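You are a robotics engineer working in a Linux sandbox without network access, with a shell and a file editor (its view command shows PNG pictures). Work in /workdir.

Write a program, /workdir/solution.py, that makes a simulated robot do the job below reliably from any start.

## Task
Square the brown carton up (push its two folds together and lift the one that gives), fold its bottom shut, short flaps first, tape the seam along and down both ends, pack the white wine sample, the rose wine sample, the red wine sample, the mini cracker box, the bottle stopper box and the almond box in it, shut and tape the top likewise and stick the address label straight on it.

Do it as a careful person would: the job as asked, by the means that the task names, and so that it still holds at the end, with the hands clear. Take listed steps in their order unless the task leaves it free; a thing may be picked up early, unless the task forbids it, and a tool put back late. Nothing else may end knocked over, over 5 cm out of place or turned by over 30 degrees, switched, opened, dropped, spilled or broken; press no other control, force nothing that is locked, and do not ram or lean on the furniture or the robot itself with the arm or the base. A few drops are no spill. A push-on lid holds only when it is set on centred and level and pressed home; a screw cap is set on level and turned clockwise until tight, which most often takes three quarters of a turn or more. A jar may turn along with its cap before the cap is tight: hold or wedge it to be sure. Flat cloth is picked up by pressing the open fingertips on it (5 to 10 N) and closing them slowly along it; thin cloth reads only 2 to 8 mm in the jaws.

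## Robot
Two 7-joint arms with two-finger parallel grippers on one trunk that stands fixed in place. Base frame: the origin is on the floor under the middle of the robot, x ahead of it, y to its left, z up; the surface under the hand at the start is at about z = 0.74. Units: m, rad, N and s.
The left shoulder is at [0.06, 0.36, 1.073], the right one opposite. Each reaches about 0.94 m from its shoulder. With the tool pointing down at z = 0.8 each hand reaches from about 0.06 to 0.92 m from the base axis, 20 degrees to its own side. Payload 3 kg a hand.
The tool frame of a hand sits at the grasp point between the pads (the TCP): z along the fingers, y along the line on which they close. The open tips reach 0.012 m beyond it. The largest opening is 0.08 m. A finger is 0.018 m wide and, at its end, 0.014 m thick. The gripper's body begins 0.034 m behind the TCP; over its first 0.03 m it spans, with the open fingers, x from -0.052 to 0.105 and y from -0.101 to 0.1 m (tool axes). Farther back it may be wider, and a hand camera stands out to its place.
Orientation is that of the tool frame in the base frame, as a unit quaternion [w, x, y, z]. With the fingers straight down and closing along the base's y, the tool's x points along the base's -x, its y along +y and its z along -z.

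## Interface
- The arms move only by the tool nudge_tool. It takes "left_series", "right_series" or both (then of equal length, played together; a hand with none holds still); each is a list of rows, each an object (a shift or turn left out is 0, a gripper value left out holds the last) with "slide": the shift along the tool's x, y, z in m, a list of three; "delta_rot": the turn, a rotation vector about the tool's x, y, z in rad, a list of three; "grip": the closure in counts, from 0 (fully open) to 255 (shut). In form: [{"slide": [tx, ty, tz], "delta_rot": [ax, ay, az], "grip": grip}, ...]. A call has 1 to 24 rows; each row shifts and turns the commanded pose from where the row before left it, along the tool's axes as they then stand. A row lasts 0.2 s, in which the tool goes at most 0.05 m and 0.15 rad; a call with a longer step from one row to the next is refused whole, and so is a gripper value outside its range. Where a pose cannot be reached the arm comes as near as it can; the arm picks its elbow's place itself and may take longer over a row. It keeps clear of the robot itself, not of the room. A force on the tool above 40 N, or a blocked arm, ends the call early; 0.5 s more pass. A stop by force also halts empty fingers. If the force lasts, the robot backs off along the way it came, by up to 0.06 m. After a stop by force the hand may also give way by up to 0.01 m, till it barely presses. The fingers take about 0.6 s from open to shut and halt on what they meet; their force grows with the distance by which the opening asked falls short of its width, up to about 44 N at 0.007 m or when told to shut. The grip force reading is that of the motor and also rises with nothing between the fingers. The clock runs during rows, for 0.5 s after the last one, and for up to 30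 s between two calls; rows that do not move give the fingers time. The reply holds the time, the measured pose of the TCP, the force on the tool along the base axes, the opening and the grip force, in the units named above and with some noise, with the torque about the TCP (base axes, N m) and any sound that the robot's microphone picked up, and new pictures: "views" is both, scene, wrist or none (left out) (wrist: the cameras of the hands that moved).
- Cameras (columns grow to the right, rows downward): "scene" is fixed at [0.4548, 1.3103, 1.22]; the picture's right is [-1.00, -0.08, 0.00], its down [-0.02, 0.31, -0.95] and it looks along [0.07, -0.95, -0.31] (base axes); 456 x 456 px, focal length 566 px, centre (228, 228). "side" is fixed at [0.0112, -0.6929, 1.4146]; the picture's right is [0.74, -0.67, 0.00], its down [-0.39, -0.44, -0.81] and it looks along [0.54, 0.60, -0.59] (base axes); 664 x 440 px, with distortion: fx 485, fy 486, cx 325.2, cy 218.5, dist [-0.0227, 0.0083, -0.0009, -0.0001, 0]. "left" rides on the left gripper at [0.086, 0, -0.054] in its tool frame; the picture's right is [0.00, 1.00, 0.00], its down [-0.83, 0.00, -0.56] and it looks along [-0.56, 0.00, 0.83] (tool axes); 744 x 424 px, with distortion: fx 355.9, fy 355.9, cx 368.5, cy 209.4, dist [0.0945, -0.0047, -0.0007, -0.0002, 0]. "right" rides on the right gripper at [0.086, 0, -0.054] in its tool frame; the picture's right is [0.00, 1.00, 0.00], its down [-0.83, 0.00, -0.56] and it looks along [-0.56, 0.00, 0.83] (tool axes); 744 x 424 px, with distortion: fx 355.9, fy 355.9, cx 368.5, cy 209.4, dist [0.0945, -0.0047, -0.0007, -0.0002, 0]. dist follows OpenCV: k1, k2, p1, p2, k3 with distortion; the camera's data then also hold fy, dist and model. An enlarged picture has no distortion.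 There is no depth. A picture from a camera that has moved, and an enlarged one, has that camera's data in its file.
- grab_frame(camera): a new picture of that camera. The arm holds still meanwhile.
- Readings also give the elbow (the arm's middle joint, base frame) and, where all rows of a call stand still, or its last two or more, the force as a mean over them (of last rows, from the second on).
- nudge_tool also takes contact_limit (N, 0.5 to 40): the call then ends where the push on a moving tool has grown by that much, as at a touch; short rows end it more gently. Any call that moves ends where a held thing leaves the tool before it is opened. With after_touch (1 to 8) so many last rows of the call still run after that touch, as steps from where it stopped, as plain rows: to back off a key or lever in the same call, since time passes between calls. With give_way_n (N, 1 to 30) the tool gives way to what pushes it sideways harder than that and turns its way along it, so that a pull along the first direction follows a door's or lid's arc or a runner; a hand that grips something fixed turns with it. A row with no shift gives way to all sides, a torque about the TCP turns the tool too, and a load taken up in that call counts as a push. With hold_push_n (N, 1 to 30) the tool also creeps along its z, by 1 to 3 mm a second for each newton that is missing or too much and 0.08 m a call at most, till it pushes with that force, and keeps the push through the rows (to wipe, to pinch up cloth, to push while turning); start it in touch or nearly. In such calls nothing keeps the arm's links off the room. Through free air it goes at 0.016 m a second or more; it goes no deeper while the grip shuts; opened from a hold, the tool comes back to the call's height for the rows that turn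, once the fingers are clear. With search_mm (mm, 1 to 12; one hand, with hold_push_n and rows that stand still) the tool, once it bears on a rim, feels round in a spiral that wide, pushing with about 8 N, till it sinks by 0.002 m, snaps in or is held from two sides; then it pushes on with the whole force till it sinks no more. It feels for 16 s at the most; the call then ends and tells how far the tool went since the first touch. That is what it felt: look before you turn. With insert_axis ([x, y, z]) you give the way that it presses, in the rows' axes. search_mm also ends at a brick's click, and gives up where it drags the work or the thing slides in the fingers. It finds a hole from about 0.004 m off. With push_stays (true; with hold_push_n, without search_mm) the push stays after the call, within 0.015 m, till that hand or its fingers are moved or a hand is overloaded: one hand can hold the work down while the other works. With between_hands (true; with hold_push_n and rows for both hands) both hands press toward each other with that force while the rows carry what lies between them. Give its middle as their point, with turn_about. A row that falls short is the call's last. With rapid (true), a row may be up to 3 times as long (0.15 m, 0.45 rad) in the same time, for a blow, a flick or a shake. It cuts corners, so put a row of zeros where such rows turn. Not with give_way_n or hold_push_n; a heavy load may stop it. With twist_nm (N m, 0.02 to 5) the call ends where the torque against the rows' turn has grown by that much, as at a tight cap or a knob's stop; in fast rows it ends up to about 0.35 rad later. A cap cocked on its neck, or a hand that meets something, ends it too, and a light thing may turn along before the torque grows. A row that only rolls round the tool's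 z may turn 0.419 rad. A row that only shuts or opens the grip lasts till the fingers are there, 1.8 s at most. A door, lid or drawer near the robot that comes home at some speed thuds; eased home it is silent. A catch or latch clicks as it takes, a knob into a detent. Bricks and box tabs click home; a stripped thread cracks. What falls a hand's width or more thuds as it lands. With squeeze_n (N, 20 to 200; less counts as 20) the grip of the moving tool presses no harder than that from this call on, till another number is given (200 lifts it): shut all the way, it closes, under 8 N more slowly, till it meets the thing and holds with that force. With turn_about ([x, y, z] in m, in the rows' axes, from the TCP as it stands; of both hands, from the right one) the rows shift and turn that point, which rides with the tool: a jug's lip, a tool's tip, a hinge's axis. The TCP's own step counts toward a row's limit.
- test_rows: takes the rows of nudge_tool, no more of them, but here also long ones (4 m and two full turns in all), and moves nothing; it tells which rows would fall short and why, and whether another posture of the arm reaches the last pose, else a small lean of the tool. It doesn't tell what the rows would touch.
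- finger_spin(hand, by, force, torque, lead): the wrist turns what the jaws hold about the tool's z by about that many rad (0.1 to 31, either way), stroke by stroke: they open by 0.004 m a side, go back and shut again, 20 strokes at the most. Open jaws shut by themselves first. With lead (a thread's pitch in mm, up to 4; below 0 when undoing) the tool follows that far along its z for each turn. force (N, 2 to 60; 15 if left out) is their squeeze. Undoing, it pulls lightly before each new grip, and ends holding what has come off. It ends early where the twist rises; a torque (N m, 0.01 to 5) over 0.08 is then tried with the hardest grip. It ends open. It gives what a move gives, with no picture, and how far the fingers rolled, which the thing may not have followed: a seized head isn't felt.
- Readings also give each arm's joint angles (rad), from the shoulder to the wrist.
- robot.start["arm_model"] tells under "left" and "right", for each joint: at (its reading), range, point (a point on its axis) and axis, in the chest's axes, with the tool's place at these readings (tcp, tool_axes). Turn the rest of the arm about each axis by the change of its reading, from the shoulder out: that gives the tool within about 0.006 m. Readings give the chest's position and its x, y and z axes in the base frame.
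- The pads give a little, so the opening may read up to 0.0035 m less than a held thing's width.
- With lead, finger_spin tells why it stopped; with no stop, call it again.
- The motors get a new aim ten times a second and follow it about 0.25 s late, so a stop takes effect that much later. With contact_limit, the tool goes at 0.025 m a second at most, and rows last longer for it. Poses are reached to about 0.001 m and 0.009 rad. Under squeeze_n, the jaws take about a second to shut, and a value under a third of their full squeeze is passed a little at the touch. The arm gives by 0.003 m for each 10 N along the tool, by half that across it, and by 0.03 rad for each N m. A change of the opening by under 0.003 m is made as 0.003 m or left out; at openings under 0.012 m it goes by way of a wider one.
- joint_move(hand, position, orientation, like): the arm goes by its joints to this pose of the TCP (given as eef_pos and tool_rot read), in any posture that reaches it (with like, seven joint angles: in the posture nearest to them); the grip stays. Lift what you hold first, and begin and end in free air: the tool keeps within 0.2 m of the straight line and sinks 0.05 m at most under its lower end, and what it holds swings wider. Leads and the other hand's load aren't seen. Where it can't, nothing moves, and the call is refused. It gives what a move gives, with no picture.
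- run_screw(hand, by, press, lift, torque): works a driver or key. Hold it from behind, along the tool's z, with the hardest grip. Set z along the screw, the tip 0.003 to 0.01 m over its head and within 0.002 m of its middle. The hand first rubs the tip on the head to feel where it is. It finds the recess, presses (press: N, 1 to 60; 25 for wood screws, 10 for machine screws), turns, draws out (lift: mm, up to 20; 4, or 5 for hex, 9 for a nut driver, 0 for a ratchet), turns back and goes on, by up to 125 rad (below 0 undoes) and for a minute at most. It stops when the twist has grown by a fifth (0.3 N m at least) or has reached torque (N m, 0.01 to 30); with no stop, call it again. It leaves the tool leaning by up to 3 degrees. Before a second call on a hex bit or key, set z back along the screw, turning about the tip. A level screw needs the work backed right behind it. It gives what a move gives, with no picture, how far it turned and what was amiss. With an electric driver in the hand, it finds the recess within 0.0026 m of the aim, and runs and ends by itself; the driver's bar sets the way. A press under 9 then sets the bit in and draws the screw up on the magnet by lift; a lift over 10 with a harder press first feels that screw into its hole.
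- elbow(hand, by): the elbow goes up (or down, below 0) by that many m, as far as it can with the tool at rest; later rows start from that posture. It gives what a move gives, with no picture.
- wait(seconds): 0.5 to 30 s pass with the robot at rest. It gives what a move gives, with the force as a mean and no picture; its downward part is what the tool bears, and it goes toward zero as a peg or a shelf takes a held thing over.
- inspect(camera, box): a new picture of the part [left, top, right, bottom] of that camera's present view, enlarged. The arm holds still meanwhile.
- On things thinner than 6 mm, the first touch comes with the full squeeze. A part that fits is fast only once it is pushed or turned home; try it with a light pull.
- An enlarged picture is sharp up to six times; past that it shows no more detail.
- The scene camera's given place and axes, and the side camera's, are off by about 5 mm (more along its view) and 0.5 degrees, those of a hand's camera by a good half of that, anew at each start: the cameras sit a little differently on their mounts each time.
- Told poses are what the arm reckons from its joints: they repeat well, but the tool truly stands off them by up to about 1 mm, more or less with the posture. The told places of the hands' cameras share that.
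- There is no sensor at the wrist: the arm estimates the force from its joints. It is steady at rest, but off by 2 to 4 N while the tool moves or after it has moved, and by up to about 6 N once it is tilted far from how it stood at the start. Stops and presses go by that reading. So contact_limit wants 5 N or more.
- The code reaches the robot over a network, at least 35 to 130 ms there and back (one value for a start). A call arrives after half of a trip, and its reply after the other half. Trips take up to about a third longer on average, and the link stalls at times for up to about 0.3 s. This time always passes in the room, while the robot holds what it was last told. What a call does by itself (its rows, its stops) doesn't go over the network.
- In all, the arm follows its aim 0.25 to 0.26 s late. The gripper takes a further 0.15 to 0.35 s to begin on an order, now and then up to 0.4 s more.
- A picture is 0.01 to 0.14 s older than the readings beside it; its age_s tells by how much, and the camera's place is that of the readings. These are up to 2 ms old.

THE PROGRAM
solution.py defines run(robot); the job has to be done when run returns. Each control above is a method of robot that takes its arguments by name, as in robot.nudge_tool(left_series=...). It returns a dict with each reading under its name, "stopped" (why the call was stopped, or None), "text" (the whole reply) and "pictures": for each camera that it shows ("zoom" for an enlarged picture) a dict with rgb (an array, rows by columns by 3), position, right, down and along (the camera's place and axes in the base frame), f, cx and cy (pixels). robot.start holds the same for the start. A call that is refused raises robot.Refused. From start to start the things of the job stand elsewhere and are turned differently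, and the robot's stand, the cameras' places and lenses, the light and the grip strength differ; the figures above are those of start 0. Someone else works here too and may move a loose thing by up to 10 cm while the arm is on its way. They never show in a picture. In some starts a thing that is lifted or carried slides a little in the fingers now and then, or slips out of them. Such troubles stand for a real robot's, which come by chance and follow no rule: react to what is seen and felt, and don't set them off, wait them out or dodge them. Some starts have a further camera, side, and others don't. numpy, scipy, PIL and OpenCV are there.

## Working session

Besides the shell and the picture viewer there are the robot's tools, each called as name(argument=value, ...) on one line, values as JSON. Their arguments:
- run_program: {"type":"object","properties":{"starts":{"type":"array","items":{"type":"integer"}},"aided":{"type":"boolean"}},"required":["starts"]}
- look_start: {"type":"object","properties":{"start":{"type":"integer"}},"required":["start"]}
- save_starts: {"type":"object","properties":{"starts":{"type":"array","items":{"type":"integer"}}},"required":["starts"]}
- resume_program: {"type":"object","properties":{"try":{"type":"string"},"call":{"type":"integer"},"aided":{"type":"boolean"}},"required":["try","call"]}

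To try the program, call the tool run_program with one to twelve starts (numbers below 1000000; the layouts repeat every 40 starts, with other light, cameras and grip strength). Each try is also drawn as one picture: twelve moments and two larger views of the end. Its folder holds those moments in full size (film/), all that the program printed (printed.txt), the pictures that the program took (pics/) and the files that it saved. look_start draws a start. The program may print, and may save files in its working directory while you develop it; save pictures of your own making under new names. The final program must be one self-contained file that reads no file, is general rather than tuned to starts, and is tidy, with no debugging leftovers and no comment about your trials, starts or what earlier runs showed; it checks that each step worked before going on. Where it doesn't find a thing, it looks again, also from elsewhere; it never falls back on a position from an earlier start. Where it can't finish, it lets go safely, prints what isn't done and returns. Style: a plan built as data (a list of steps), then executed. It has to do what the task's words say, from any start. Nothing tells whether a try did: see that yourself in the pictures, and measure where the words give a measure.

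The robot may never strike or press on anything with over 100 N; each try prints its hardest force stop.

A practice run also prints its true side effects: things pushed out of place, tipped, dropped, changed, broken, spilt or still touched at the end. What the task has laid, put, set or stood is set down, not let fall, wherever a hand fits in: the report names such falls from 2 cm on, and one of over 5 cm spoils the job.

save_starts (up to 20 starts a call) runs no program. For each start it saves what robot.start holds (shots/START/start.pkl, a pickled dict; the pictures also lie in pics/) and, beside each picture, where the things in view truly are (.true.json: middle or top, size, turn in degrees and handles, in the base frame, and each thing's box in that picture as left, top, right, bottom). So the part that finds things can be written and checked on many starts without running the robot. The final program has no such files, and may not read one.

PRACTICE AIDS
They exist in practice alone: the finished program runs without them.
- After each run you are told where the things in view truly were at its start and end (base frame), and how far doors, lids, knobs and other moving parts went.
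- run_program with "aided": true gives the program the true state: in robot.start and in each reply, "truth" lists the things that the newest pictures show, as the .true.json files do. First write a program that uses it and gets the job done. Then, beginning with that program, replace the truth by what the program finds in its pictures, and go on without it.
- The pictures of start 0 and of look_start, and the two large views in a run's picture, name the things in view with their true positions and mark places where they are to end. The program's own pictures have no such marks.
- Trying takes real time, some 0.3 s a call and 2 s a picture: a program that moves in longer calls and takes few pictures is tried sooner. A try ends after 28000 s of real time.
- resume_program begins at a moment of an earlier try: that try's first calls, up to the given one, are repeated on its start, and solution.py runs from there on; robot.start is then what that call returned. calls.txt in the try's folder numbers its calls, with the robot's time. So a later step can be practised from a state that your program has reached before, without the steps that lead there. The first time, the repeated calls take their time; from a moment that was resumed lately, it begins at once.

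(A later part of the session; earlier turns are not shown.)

```bash
cat /tmp/bash_jobs.1000/ceb51f486aa5/rc 2>/dev/null; ps aux | grep p3.py | head; echo; cat /tmp/o1; echo ----; cat /tmp/o2; echo ----; cat /tmp/p3.py; cat /tmp/all.sh
```

```text
agent     4964  0.0  0.1   5260  4216 ?        S    23:41   0:00 sh /tmp/all.sh /tmp/p3.py
agent     4987  0.0  0.0   4320  2660 ?        S    23:51   0:00 grep p3.py

0 9s 0.53 0.16 0 0.60 0.08 -70 whi^8 ros^8 d1 | G^32^31(c0.19) | G^25^23 lab 0 c0.45
1 21s 0.53 0.16 0 0.58 -0.02 -100 whi^8 ros^8 red^8 min^7 d1 | G^32^31(c0.19) | G^25^23 lab 0 c0.45
2 126s bot/-30/0^8 the almond box cannot be got at
3 9s 0.53 0.20 0 0.56 0.10 -80 tapR^9 d1 | G^32^31m | G^25^23 lab 0 c0.45
4 11s 0.55 0.12 -5 0.60 -0.02 -80 whi^8 alm^7 d1 | G^32(c0.19)^31(c0.18) | G^25^23(c0.20) lab 20 c0.35
5 145s the red wine sample cannot be got at
6 13s 0.53 0.14 0 0.56 0.04 -90 whi^9 ros/15/0^8(c0.19) min^7 d1 | G^32^31(c0.12) | G^25^23(c0.16) lab 0 c0.45
7 145s red^8 bot^7 the rose wine sample cannot be got at
8 9s 0.53 0.16 0 0.50 0.12 -80 whi^8(c0.16) min^8 d1 | G^32^31 ros^25(c0.16) | G^25^23 lab 0 c0.45
9 21s NOTAKE NOTAKE NOTAKE NOTAKE NOTAKE NOTAKE NOTAKE NOTAKE NOTAKE NOTAKE NOTAKE NOTAKE the white wine sample cannot be got at
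10 11s 0.55 0.14 0 0.62 0.10 -70 d1 | G^32^31(c0.18) | G^25^24 lab 0 c0.45
11 11s 0.53 0.14 0 0.58 0.02 -100 whi^8 ros^7 bot^8 d1 | G^32^31(c0.16) | G^25^23(c0.20) lab 0 c0.45
12 22s 0.53 0.16 0 0.58 -0.02 -90 whi^7 ros^8 min^7 bot^8 alm^8 d3 | G^32^31(c0.19) | G^25^23 lab 20 c0.30
----
15 11s 0.57 0.16 0 0.58 0.10 -80 whi^8 min^8 d1 | G^32^31 | G^25^23 lab 20 c0.45
16 19s 0.53 0.16 0 0.58 0.04 -70 whi^8 min/-15/0^7(c0.16) bot^8 d1 | G^32^31(c0.18) | G^25^23 lab 0 c0.45
17 8s 0.55 0.12 -5 0.58 0.06 -90 whi^9 min^8 d1 | G^32(c0.19)^31(c0.17) | G^25^23(c0.20) lab 0 c0.45
18 10s 0.57 0.12 -5 0.58 -0.02 -90 whi^8 red^7 alm^8 d1 | G^32^31(c0.19) | G^25^23 lab 0 c0.45
19 9s 0.53 0.16 0 0.58 0.12 -70 ros^8 d1 | G^32^31(c0.19) | G^25^24 lab 0 c0.45
20 16s 0.59 0.10 -5 0.58 -0.06 -90 red/-15/0^7 min^8(c0.14) bot^7 d1 | G^32^31(c0.19) | G^25^23 lab 0 c0.45
21 10s 0.61 0.14 -5 0.62 0.02 -90 whi^7 tapR^9 d1 | G^32^31m | G^25^23 lab 0 c0.45
22 10s 0.53 0.16 0 0.50 0.14 -80 whi^8(c-1.79) ros^8 alm^7 d1 | G^32^31 | G^25^23 lab 0 c0.45
23 12s 0.53 0.16 0 0.50 0.06 -90 whi^8 red^8 d1 | G^32^31 | G^25^23 lab 0 c0.45
24 7s 0.53 0.24 0 0.58 0.12 -70 red^9 tapR^9 d1 | G^32^31m | G^25^23 lab 0 c0.45
25 17s 0.59 0.12 -5 0.60 0.00 -90 whi^7 redR^7 red^8 ros^9 bot^7 d1 | G^32^31 | G^25^23 lab 0 c0.45
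26 217s bot^8 the red wine sample cannot be got at
27 112s ros^8 min^8 alm^8 the red wine sample cannot be got at
28 14s 0.55 0.12 -5 0.62 0.00 -90 ros^8 min^8 bot^7 d2 | G^32^31(c0.18) | G^25^23 lab 0 c0.45
29 10s 0.55 0.20 0 0.60 0.02 -80 whi^8 tapR^14 d2 | G^32^31m | G^25^23 lab 0 c0.45
----
exec(open('/workdir/tools/vis.py').read())
def chk(job,poses,pre=(),post=()):
    w=low_way(job,poses); h=job.held[1].hand; c=job.rig.comfort(h,[*pre,*w[::3],w[-1],*post])
    return '^%d'%(100*(max(p[0][2] for p in w)-TABLE))+('' if c>.2 else '(c%.2f)'%c)
def take(job,name,holds,goal):
    h=first_hold(job,name,holds,goal); job.held=h and (name,h)
    if not h: out.append('NOTAKE')
    return h
def put_at(job,place):
    name,h=job.held; now=h.pose(job.eyes.places[name])
    out.append(name[:3]+('' if h.pitch==h.roll==0 else '/%d/%d'%(h.pitch,h.roll))+'R'*(h.hand==RIGHT)+chk(job,[now,*replace(h,roll=0).onward(place,now)[::-1]])); job.eyes.places[name]=place
def tape(j,coming):
    put_gun_away(j,lambda j:taping_stage(j.box)); g=P[GUN]; j.held=GUN,GUN_HOLD; st=taping_stage(j.box).ways[0][2]
    a=chk(j,[GUN_HOLD.pose(g),*GUN_HOLD.onward(g,ready_pose(j.box))],post=st); p=gun_parking(j,busy_room(coming(j)))
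    if not p: out.append('NOPARK'); p=g
    out.append('| G'+a+chk(j,GUN_HOLD.onward(p,leaving_pose(j.box))[::-1],pre=st)+'m'*int(np.linalg.norm(p.middle-g.middle)>0)); P[GUN]=p; put_gun_away(j,coming)
for n in eval(sys.argv[1]):
    j=job_of(n); t0=time.time(); LOG.clear(); out=[]; P=j.eyes.places; j.gun_home=P[GUN]
    try:
        make_room(j); out[:0]=['%.2f %.2f %.0f'%(*l[1][0],l[1][1]) for l in LOG if 'best' in l[0]]
        b=j.box; k=0
        while k<6:
            w=[b]+drag_way(b,j.flat,j.crowding); m=len(dragging_points(w)[LEFT]); k+=1; b=w[m-1]
            if m==len(w): break
        out.append('d%d'%k)
        P['carton']=j.spot; tape(j,box_work)
        P['carton']=box_at(j.spot.middle,j.spot.yaw,UPRIGHT)
        for i in ITEMS:
            if h:=take(j,i.name,PACKING_HOLDS,packing_goal(j.box)):
                s=chk(j,[h.pose(P[i.name]),*h.onward(P[i.name],packing_goal(j.box))])
                if 'c' in s: out.append(i.name[:3]+s)
            del P[i.name]
        tape(j,label_work)
        s=label_work(j); out.append('lab %d c%.2f'%(peeling_skew(j.rig,P['label']),s.comfort(j.rig,-9)))
    except Trouble as t: out.append(t)
    print(n,'%.0fs'%(time.time()-t0),*out,flush=True)
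export OMP_NUM_THREADS=1 OPENBLAS_NUM_THREADS=1; python3 $1 "range(15)" > /tmp/o1 2>&1 & python3 $1 "range(15,30)" > /tmp/o2 2>&1; wait; cat /tmp/o1 /tmp/o2
```

```bash
cd /workdir; wc src/*
```

```text
   120    423   3330 src/a_geometry.py
    85    607   4744 src/b_arm.py
   153    737   6704 src/c_rig.py
   228   1318   9741 src/d_things.py
   178   1205   9504 src/e_views.py
   243   1591  13281 src/f_eyes.py
   158    900   7478 src/g_carry.py
   183   1140   8991 src/h_square.py
   102    578   4604 src/i_flaps.py
   161    924   7464 src/j_tape.py
   147    702   6576 src/k_pack.py
   113    519   4419 src/l_label.py
   130    845   7203 src/m_layout.py
    95    401   3541 src/x_plan.py
    10     38    315 src/y_run.py
   111   1051   7867 src/z_dev.py
  2217  12979 105762 total
```

```bash
cd /workdir; kill -- -$(cat /tmp/bash_jobs.1000/ceb51f486aa5/pid) 2>/dev/null; cat src/a_geometry.py src/b_arm.py src/c_rig.py src/d_things.py
```

```text
"""Square up a flat carton, tape its bottom, pack six things, tape its top and label it."""
import math
from contextlib import suppress
from dataclasses import dataclass, field, replace
from functools import cache

import cv2
import numpy as np
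from scipy.ndimage import correlate1d, minimum_filter1d
from scipy.optimize import least_squares
from scipy.spatial.transform import Rotation

LEFT, RIGHT = "left", "right"
HANDS = (LEFT, RIGHT)
OTHER = {LEFT: RIGHT, RIGHT: LEFT}
SIDE = {LEFT: 1.0, RIGHT: -1.0}
AHEAD, ACROSS, UP = np.eye(3)
SHOULDER = {hand: np.array([0.06, 0.36 * SIDE[hand], 0]) for hand in HANDS}
TABLE = 0.74


class Trouble(Exception):
    """A step did not do what it should."""


class Unseen(Trouble):
    """A thing was not found from anywhere."""


# ---------------------------------------------------------------- geometry
# Angles are in degrees unless a name says otherwise. A pose is (position, rotation matrix).

def vec(*values):
    return np.array(values, float)


def unit(v):
    return v / (np.linalg.norm(v, axis=-1, keepdims=True) + 1e-12)


def sin(degrees):
    return math.sin(math.radians(degrees))


def cos(degrees):
    return math.cos(math.radians(degrees))


def heading(degrees):
    return vec(cos(degrees), sin(degrees), 0)


def bearing(v):
    return math.degrees(math.atan2(v[1], v[0]))


def wrap(degrees, period=360):
    return (degrees + period / 2) % period - period / 2


def at_height(p, z):
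    return vec(p[0], p[1], z)


def turn(axis, degrees):
    return Rotation.from_rotvec(unit(axis) * math.radians(degrees)).as_matrix()


def from_rotvec(v):
    return Rotation.from_rotvec(v).as_matrix()


def to_rotvec(matrix):
    return Rotation.from_matrix(matrix).as_rotvec()


def aimed(fingers, camera):
    """The tool's rotation with the fingers along one direction and the camera toward another."""
    z = unit(fingers)
    x = unit(camera - z * (camera @ z))
    return np.column_stack([x, np.cross(z, x), z])


def leaning(toward, degrees, camera):
    """The tool pointing down, its wrist leaning toward a level direction."""
    return aimed(-UP * cos(degrees) - toward * sin(degrees), camera)


def moved(pose, shift):
    return pose[0] + shift, pose[1]


def between(a, b, share):
    return a[0] + (b[0] - a[0]) * share, a[1] @ from_rotvec(to_rotvec(a[1].T @ b[1]) * share)


def apart(a, b):
    """The distance (m) and the angle (rad) between two poses."""
    return np.linalg.norm(a[0] - b[0]), np.linalg.norm(to_rotvec(a[1].T @ b[1]))


def span(first, last, step):
    """Values after the first up to the last, at most a step apart."""
    return np.linspace(first, last, max(1, math.ceil(abs(last - first) / step - 1e-9)) + 1)[1:]


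def in_steps(poses, pace, swing):
    """The poses after the first on a way, at most a pace (m) and a swing (rad) apart."""
    return [between(a, b, share) for a, b in zip(poses, poses[1:]) for distance, angle in [apart(a, b)]
            for share in span(0, 1, 1 / max(1, distance / pace, angle / swing))]


def stretch(hand, p):
    """How far a point lies from a shoulder, seen from above."""
    return math.dist(p[:2], SHOULDER[hand][:2])


def grid(*lines):
    """All combinations of some lists of values, one in each row."""
    return np.stack(np.meshgrid(*lines), -1).reshape(-1, len(lines)).astype(float)

# ---------------------------------------------------------------- arm kinematics

class Arm:
    """The kinematics of one arm, worked out for many postures at once."""

    def __init__(self, start, hand):
        model = start["arm_model"][hand]
        origin, axes = np.array(start["chest position"]), np.array(start["chest axes"]).T
        self.side = SIDE[hand]
        self.zero = np.array(model["at"])
        self.low, self.high = np.array(model["range"]).T
        self.low[3] = 0.55  # the elbow is never quite stretched
        self.points = np.array(model["point"]) @ axes.T + origin
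        self.axes = np.array([unit(axes @ axis) for axis in model["axis"]])
        self.tcp = axes @ model["tcp"] + origin
        self.tool = axes @ np.array(model["tool_axes"]).T
        self.cross = np.array([np.cross(axis, -np.eye(3)) for axis in self.axes])
        low = vec(-1.6, -1.2, -1.8, 0.6, -2.4, 0.2, self.low[6])
        high = vec(1.6, 1.4, 1.8, 2.8, 2.4, 2.6, self.high[6])
        self.seeds = np.random.default_rng(0).uniform(low, high, (120, 7))

    def chain(self, q):
        """The tool's positions and rotations, and each joint's point and axis."""
        rotation, offset = np.tile(np.eye(3), (len(q), 1, 1)), np.zeros((len(q), 3))
        points, axes = [], []
        for i, k in enumerate(self.cross):
            point = rotation @ self.points[i] + offset
            points.append(point)
            axes.append(rotation @ self.axes[i])
            angle = (q[:, i] - self.zero[i])[:, None, None]
            rotation = rotation @ (np.eye(3) + np.sin(angle) * k + (1 - np.cos(angle)) * (k @ k))
            offset = point - rotation @ self.points[i]
        return rotation @ self.tcp + offset, rotation @ self.tool, np.stack(points, 1), np.stack(axes, 1)

    def play(self, q):
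        return np.minimum(q - self.low, self.high - q)

    def solve(self, q, pose, rounds):
        """Postures near q that reach the pose, easing off the joint limits, and what each misses it by."""
        for _ in range(rounds):
            p, rotation, points, axes = self.chain(q)
            error = np.hstack([pose[0] - p, 0.3 * to_rotvec(pose[1] @ rotation.transpose(0, 2, 1))])
            jacobian = np.concatenate([np.cross(axes, p[:, None] - points), 0.3 * axes], 2)
            damping = 1e-4 + 0.3 * (error ** 2).sum(1)
            square = jacobian.transpose(0, 2, 1) @ jacobian + damping[:, None, None] * np.eye(6)
            ease = 0.2 * np.sign(self.low + self.high - 2 * q) * np.maximum(0, 0.4 - self.play(q))
            rest = error - np.einsum("nji,nj->ni", jacobian, ease)
            step = ease + (jacobian @ np.linalg.solve(square, rest[..., None]))[..., 0]
            q = np.clip(q + step, self.low, self.high)
        return q, np.linalg.norm(error, axis=1)

    def balls(self, q):
        """The middles of balls that fill the forearm from the elbow on, the wrist's housing and the hand."""
        p, rotation, points, axes = self.chain(q)
        elbow, wrist = points[:, 3], points[:, 5]
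        forearm = [elbow + (wrist - elbow) * share for share in np.linspace(0, 1, 6)]
        hand = [p - rotation[:, :, 2] * back for back in (0.24, 0.17, 0.1)]
        return np.stack(forearm + [wrist + 0.085 * axes[:, 5]] + hand, 1)

    def comfort(self, q, miss, others):
        """Above zero for postures that reach with play at the joints and keep off the table and the other arm."""
        balls = self.balls(q)[:, :7]
        elbow = balls[:, 0]
        cramped = (np.maximum(0, 1.05 - elbow[:, 2]) * 4 + np.maximum(0, 0.16 - self.side * elbow[:, 1]) * 3
                   + np.maximum(0, -0.12 - elbow[:, 0]) * 3 + np.maximum(0, TABLE + 0.125 - balls[..., 2].min(1)) * 6)
        if others is not None:
            cramped += np.maximum(0, 0.19 - np.linalg.norm(balls[:, :6, None] - others, axis=3).min((1, 2))) * 6
        return np.minimum(self.play(q).min(1), 0.45) - cramped - 100 * np.maximum(0, miss - 0.001)

    def plan(self, way, now=None, others=None):
        """The best posture in which to begin a way of poses, and its least comfort along the way."""
        q, miss = self.solve(self.seeds if now is None else np.vstack([now, self.seeds]), way[0], 30)
        score = self.comfort(q, miss, others)
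        kept = np.argsort(-score)[:40]
        first, q, score = q[kept], q[kept], score[kept]
        for pose in in_steps(way, 0.08, 0.3):
            q, miss = self.solve(q, pose, 5)
            score = np.minimum(score, self.comfort(q, miss, others))
        effort = 0.02 * np.abs(first[:, [0, 2, 4]]).sum(1)
        if now is not None:
            effort += 0.02 * np.abs(first - now).sum(1)
        best = np.argmax(score - effort)
        return first[best], score[best]


# ---------------------------------------------------------------- moving the robot

TIP = 0.012
OPEN = 0.08
FREE = 1.06
REST = {hand: (vec(0.42, 0.46 * SIDE[hand], 1.14), aimed(-UP, -AHEAD)) for hand in HANDS}


def rising(hand, pose, z):
    """Two poses that lead up to a height: straight up, and then a little nearer if the arm is far out."""
    nearer = unit(at_height(SHOULDER[hand] - pose[0], 0)) * np.interp(stretch(hand, pose[0]), [0.7, 0.78], [0, 0.05])
    return [moved(pose, 0.56 * (z - pose[0][2]) * UP), moved(pose, (z - pose[0][2]) * UP + nearer)]


class Rig:
    """The robot's controls, with poses in the base frame."""

    def __init__(self, robot):
        self.robot = robot
        self.reading = robot.start
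        self.arms = {hand: Arm(robot.start, hand) for hand in HANDS}
        self.aim = {hand: self.pose(hand) for hand in HANDS}

    def pose(self, hand):
        w, x, y, z = self.reading[hand + "_tool_rot"]
        return np.array(self.reading[hand + "_eef_pos"]), Rotation.from_quat([x, y, z, w]).as_matrix()

    def force(self, hand):
        return np.array(self.reading[hand + "_contact_force"])

    def width(self, hand):
        return self.reading[hand + "_grip_width"]

    def holds(self, hand, width):
        return self.reading[hand + "_gripper_force"] > 0.9 and abs(self.width(hand) - width) < 0.008

    def joints(self, hand):
        return np.array(self.reading[hand + "_joint angles"])

    def call(self, control, **arguments):
        self.reading = getattr(self.robot, control)(**arguments)
        if self.reading["stopped"]:
            self.aim = {hand: self.pose(hand) for hand in HANDS}
        return self.reading["stopped"]

    def wait(self, seconds):
        self.call("wait", seconds=seconds)

    def grip(self, openings, squeeze=None):
        """Opens or shuts hands, given as {hand: opening}; a squeeze holds until the next one is given."""
        rows = {hand + "_series": [{"grip": round(255 * (1 - opening / OPEN))}] for hand, opening in openings.items()}
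        self.call("nudge_tool", **rows, **({"squeeze_n": squeeze} if squeeze else {}))

    def stations(self, ways, pace, swing):
        """The ways cut into rows, each a {hand: pose}."""
        rows, here = [], {hand: self.aim[hand] for hand in ways}
        for poses in zip(*ways.values()):
            there = dict(zip(ways, poses))
            steps = [apart(here[hand], there[hand]) for hand in ways]
            count = max(1, *(max(distance / pace, angle / swing) for distance, angle in steps))
            rows += [{hand: between(here[hand], there[hand], share) for hand in ways}
                     for share in span(0, 1, 1 / count)]
            here = there
        return rows

    def follow(self, ways, pace=0.045, swing=0.14, gently=False, pressing=False, touch=None, **options):
        """Takes the hands along {hand: poses} together. With touch (N), tells whether they met something."""
        if touch:
            options["contact_limit"] = touch
        rows = self.stations(ways, pace, swing)
        size = 20 if gently else 24
        for first in range(0, len(rows), size):
            part = rows[first:first + size]
            if gently:
                part = self.eased(part)
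            series = {hand + "_series": self.series(hand, [row[hand] for row in part]) for hand in ways}
            stopped = self.call("nudge_tool", **series, **options)
            if stopped and touch and "as much as was asked" in stopped:
                return True
            if stopped:
                raise Trouble(stopped)
            for hand in ways:
                distance, angle = apart(self.pose(hand), self.aim[hand])
                short = distance > 0.016 or angle > 0.07
                if short or not (pressing or touch):
                    self.aim[hand] = self.pose(hand)
                if short:
                    raise Trouble(f"the {hand} hand fell short by {distance:.3f} m and {angle:.2f} rad")
        return False

    def eased(self, rows):
        """The rows with the first and the last cut up, for a soft start and stop."""
        def part(a, b, share):
            return {hand: between(a[hand], b[hand], share) for hand in b}

        if len(rows) == 1:
            rows = [part(self.aim, rows[0], 0.5), rows[0]]
        return ([part(self.aim, rows[0], share) for share in (0.15, 0.5)] + rows[:-1]
                + [part(rows[-2], rows[-1], share) for share in (0.5, 0.85)] + rows[-1:])

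    def series(self, hand, poses):
        rows = []
        for p, rotation in poses:
            p0, rotation0 = self.aim[hand]
            rows.append({"slide": (rotation0.T @ (p - p0)).tolist(),
                         "delta_rot": to_rotvec(rotation0.T @ rotation).tolist()})
            self.aim[hand] = p, rotation
        return rows

    def move(self, hand, *poses, **options):
        return self.follow({hand: poses}, **options)

    def shift(self, hand, *shifts, **options):
        """Moves a hand by one shift after another."""
        return self.move(hand, *(moved(self.aim[hand], shift) for shift in np.cumsum(shifts, 0)), **options)

    def rise(self, hand, z):
        """Lifts a hand to a height, if it is lower."""
        if self.aim[hand][0][2] < z - 0.005:
            self.move(hand, *rising(hand, self.aim[hand], z))

    def swing(self, hand, pose, *then):
        """Goes through free air by the joints, into a posture that suits the poses that come next."""
        if not self.swung(hand, [pose, *then]):
            self.swung(hand, [REST[hand]])
            if not self.swung(hand, [pose, *then]):
                self.move(hand, pose)

    def swung(self, hand, way):
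        other = self.arms[OTHER[hand]].balls(self.joints(OTHER[hand])[None])[0]
        posture, comfort = self.arms[hand].plan(way, self.joints(hand), other)
        if comfort < 0.15: log('  COMFORT', hand, '%.2f' % comfort)  # dev
        x, y, z, w = Rotation.from_matrix(way[0][1]).as_quat().tolist()
        try:
            stopped = self.call("joint_move", hand=hand, position=way[0][0].tolist(), orientation=[w, x, y, z],
                                like=posture.tolist())
        except self.robot.Refused:
            log('  REFUSED', hand, way[0][0], sys.exc_info()[1])  # dev
            return False
        self.aim[hand] = self.pose(hand)
        if stopped:
            raise Trouble(stopped)
        return True

    def rest(self, *hands):
        for hand in hands:
            if sum(apart(self.aim[hand], REST[hand])) > 0.03:
                self.rise(hand, FREE)
                self.swing(hand, REST[hand])

    def comfort(self, hand, way):
        return self.arms[hand].plan(way)[1]


# ---------------------------------------------------------------- the things of the job

@dataclass(frozen=True, eq=False)
class Shape:
    """A thing as it lies: its paint, the faces that bear it, and blocks (least and most corner) that it fills.

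    The yaws are those at which it is looked for. A hand takes it at the grip, across the width that it has there.
    """
    paint: tuple
    faces: np.ndarray
    blocks: tuple
    yaws: range = range(0, 180, 10)
    grip: np.ndarray = None
    width: float = 0.0

    @property
    def size(self):
        return np.ptp(np.reshape(self.blocks, (-1, 3)), axis=0)


@dataclass
class Place:
    """Where a thing is: its middle and the bearing of its length."""
    middle: np.ndarray
    yaw: float
    shape: Shape = None

    @property
    def along(self):
        return heading(self.yaw)

    @property
    def across(self):
        return heading(self.yaw + 90)

    @property
    def axes(self):
        return np.column_stack([self.along, self.across, UP])

    def at(self, along=0.0, across=0.0, up=0.0):
        return self.middle + self.axes @ (along, across, up)

    def outer(self, points):
        """Points given in the thing's own axes, in the base frame."""
        return points @ self.axes.T + self.middle

    def inner(self, points):
        return (points - self.middle) @ self.axes


def block_faces(least, most):
    """The top and the sides of a block."""
    (x0, y0, z0), (x1, y1, z1) = least, most
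    foot, top = (np.array([(x0, y0, z), (x1, y0, z), (x1, y1, z), (x0, y1, z)]) for z in (z0, z1))
    sides = np.stack([foot, np.roll(foot, 1, 0), np.roll(top, 1, 0), top], 1)
    return np.concatenate([[top], sides]) if z1 > z0 else top[None]


def disc_faces(middle, radius):
    return np.array([[middle + radius * heading(a + b) for b in (0, 20, 180, 200)] for a in range(0, 180, 20)])


def lying(paint, *size):
    """The shapes of a small box: on its broad side, on its narrow side and on its end."""
    def shape(length, width, height):
        block = (-length / 2, -width / 2, 0.001), (length / 2, width / 2, height)
        return Shape(paint, block_faces(*block), (block,), grip=(height - 0.003) * UP, width=width)

    a, b, c = size
    return [shape(*sides) for sides in dict.fromkeys([(a, b, c), (a, c, b), (b, c, a)])]


def fallen_gun(roll, pitch):
    """The tape gun as it may lie after a fall: rolled about its length, and its nose raised."""
    rotation = turn(ACROSS, -pitch) @ turn(AHEAD, roll)
    rim = [[SPOOL + 0.0535 * heading(a + b) + z * UP for b, z in ((0, -0.024), (20, -0.024), (20, 0.024), (0, 0.024))]
           for a in range(0, 360, 20)]
    faces = np.concatenate([block_faces(*HANDLE), rim, *(disc_faces(SPOOL + z * UP, 0.0535) for z in (-0.024, 0.024)),
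                            block_faces(ROLLER - (0.012, 0.012, 0.024), ROLLER + (0.012, 0.012, 0.024))]) @ rotation.T
    lift = -min(faces[..., 2].min(), 0.058 * cos(roll)) * UP
    corners = [block_faces(*block).reshape(-1, 3) @ rotation.T + lift for block in GUN_BLOCKS]
    return Shape((RED, ORANGE), faces + lift, tuple((tuple(c.min(0)), tuple(c.max(0))) for c in corners), range(0, 360, 5),
                 rotation @ (GRIP - 0.014 * UP) + lift + 0.014 * UP, 0.022)


LENGTH, WIDTH, DEPTH, FLAP = 0.241, 0.172, 0.101, 0.086
CORNER = LENGTH / 2 + 0.002
BOTTOM_UP, UPRIGHT = TABLE + DEPTH + FLAP, TABLE + DEPTH + 0.002
GRIP = vec(-0.036, -0.018, 0.043)
SPOOL, ROLLER, ROLLER_RADIUS = vec(0.036, 0.009, 0.029), vec(0.141, -0.0505, 0.029), 0.012
HANDLE = (-0.152, -0.0285, 0.015), (-0.023, -0.0075, 0.042)
GUN_BLOCKS = HANDLE, ((-0.018, -0.045, 0), (0.09, 0.063, 0.058)), ((0.09, -0.063, 0), (0.154, -0.007, 0.056))
IN_HAND = np.diag([-1.0, 1.0, -1.0])

# A colour is the range of each tone, measured from the table's own. A paint is one colour or several.
ANY = (-9, 9)
CARD = (-1.2, 0.7), (0.11, 0.36), (0.19, 0.52)
PAPER = (0.22, 9), (-0.08, 0.15), (-0.05, 0.25)
CREAM = (0.05, 9), (-0.04, 0.2), (0.03, 0.3)
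BLACK = (-9, -0.4), (-0.12, 0.17), (-0.07, 0.5)
GOLD = ANY, (-0.05, 0.16), (0.15, 0.7)
RED = ANY, (0.5, 9), (-0.05, 0.35)
ORANGE = ANY, (0.3, 0.7), (0.45, 9)
GLARE = (0.42, 9), (-0.08, 0.15), (-0.07, 0.25)

GUN, FRAIL = "tape gun", "mini cracker box"
FLAT_GUN = Shape(RED, np.concatenate([block_faces(*HANDLE), disc_faces(SPOOL + 0.025 * UP, 0.036)]), GUN_BLOCKS,
                 range(0, 360, 5), GRIP, 0.022)
UPTURNED_GUN, GUN_ON_ROLLER, GUN_ON_ROLL = fallen_gun(180, 0), fallen_gun(90, 6.5), fallen_gun(-90, 21)
TABLE_TOP = (-0.4, -0.68, 0), (0.4, 0.68, 0)
BLANK = (-0.2035, -0.1368, 0.009), (0.2035, 0.1368, 0.009)
SHAPES = {
    "table": [Shape(((-0.55, 0.5), (-0.05, 0.05), (-0.06, 0.06)), block_faces(*TABLE_TOP), (TABLE_TOP,), range(-30, 31, 3))],
    "carton": [Shape(CARD, block_faces(*BLANK), (((-0.205, -0.137, 0), (0.205, 0.137, 0.013)),), range(0, 180, 4))],
    GUN: [FLAT_GUN, UPTURNED_GUN, GUN_ON_ROLLER, GUN_ON_ROLL],
    "leaflet": [Shape((CREAM, CARD),
                      np.array([[(x, -0.21, 0), (x, 0.21, 0), (0.092, 0.21, 0.195), (0.092, -0.21, 0.195)] for x in (0, 0.185)]),
                      tuple(((0.47 * z, -0.212, 0), (0.195, 0.212, z + 0.025)) for z in np.arange(0, 0.25, 0.04)),
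                      range(-40, 41, 4))],
    "label": [Shape(PAPER, block_faces((-0.0575, -0.0385, 0.075), (0.0575, 0.0385, 0.075)),
                    (((-0.034, -0.06, 0), (0.086, 0.06, 0.075)), ((-0.057, -0.038, 0.07), (0, 0.038, 0.075))),
                    range(-80, 81, 10))],
    FRAIL: lying((ANY, (0, 0.33), (0.55, 9)), 0.085, 0.042, 0.034),
    "white wine sample": lying((ANY, (-9, -0.13), (0.05, 9)), 0.1, 0.036, 0.036),
    "red wine sample": lying(((-9, 0), (0.4, 9), (-0.25, 0.1)), 0.1, 0.036, 0.036),
    "rose wine sample": lying(((-0.35, 9), (0.2, 0.55), (-0.17, 0.08)), 0.1, 0.036, 0.036),
    "almond box": lying((ANY, (-9, -0.04), (-9, -0.1)), 0.068, 0.042, 0.03),
    "bottle stopper box": lying((BLACK, GOLD, GLARE), 0.072, 0.032, 0.032),
}


def box_at(middle, yaw, hinges):
    """The standing box. Its middle is at the height of the upper flaps' hinges; its block leaves it a little play."""
    return Place(at_height(middle, hinges), yaw, Shape(CARD, None, (((-0.133, -0.098, -0.19), (0.133, 0.098, 0.095)),)))


@dataclass(frozen=True)
class Item:
    """A thing to pack: where along the box and how high the hand lets go, and how far from the middle it is shoved."""
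    name: str
    along: float
    height: float
    shove: float


ITEMS = [
    Item("white wine sample", 0.0245, 0.796, 0.062),
    Item("rose wine sample", -0.0255, 0.785, 0.062),
    Item("red wine sample", 0.0245, 0.796, 0.043),
    Item(FRAIL, -0.0255, 0.787, 0.038),
    Item("bottle stopper box", 0.002, 0.781, 0),
    Item("almond box", 0.0, 0.795, 0),
]
MOVABLE = [GUN] + [item.name for item in ITEMS]


# ---------------------------------------------------------------- room
# What moves is filled with balls, each a row of x, y, z and radius.

HAND_BALLS = np.array(
    [(0, y, z, 0.023) for y in np.linspace(-0.082, 0.082, 9) for z in (-0.057, -0.09)]
    + [(0.0845, 0, -0.054, 0.02), (0.05, 0, -0.085, 0.015), (-0.036, 0, -0.052, 0.018), (0, -0.065, -0.118, 0.025)]
    + [(0, 0, z, 0.046) for z in (-0.13, -0.17, -0.21, -0.25)])


def finger_balls(opening):
    return np.array([(0, side * (opening / 2 + out), z, 0.009) for side in (1, -1)
                     for out, z in ((0.007, 0.003), (0.009, -0.01), (0.013, -0.022), (0.017, -0.034))])


def carried(balls, *poses):
    """Balls given in the tool's axes, at each of the tool's poses."""
    return np.vstack([np.column_stack([balls[:, :3] @ rotation.T + p, balls[:, 3]]) for p, rotation in poses])


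def hand_balls(opening, *poses):
    return carried(np.vstack([HAND_BALLS, finger_balls(opening)]), *poses)


@cache
def block_balls(least, most, step=0.025):
    """Points that fill a block."""
    return grid(*(np.append(first, span(first, last, step)) for first, last in zip(least, most)), 0)


def place_balls(place):
    return carried(np.vstack([block_balls(*block) for block in place.shape.blocks]), (place.middle, place.axes))


@dataclass
class Stage:
    """What a part of the job takes: ways of the hands, each as (hand, opening, poses), and balls for what they move."""
    ways: list
    loads: list = ()

    def balls(self):
        return np.vstack([*self.loads, *(hand_balls(opening, *poses) for _, opening, poses in self.ways)])

    def comfort(self, rig, needed=0.0):
        """The least comfort of the arms, or the first that is less than needed."""
        least = np.inf
        for hand, _, poses in self.ways:
            least = min(least, rig.comfort(hand, poses))
            if least < needed:
                break
        return least


def room(balls, places):
    """The least gap between balls and things, 0.05 at most, and below zero where they cut into each other."""
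    gap = 0.05
    for place in places:
        near = balls[np.hypot(balls[:, 0] - place.middle[0], balls[:, 1] - place.middle[1]) < place.shape.size.max() + 0.06]
        points = place.inner(near[:, :3])
        for least, most in place.shape.blocks:
            x, y, z = np.maximum(least - points, points - most).T
            outside = np.sqrt(np.maximum(x, 0) ** 2 + np.maximum(y, 0) ** 2 + np.maximum(z, 0) ** 2)
            gap = (outside + np.minimum(np.maximum(np.maximum(x, y), z), 0) - near[:, 3]).min(initial=gap)
    return gap


def covered(points, place, margin):
    """Which points lie over or under a thing, or within a margin of that."""
    flat = place.inner(points)[..., :2]
    return np.any([np.maximum(least[:2] - flat, flat - most[:2]).max(-1) < margin
                   for least, most in place.shape.blocks], 0)
```

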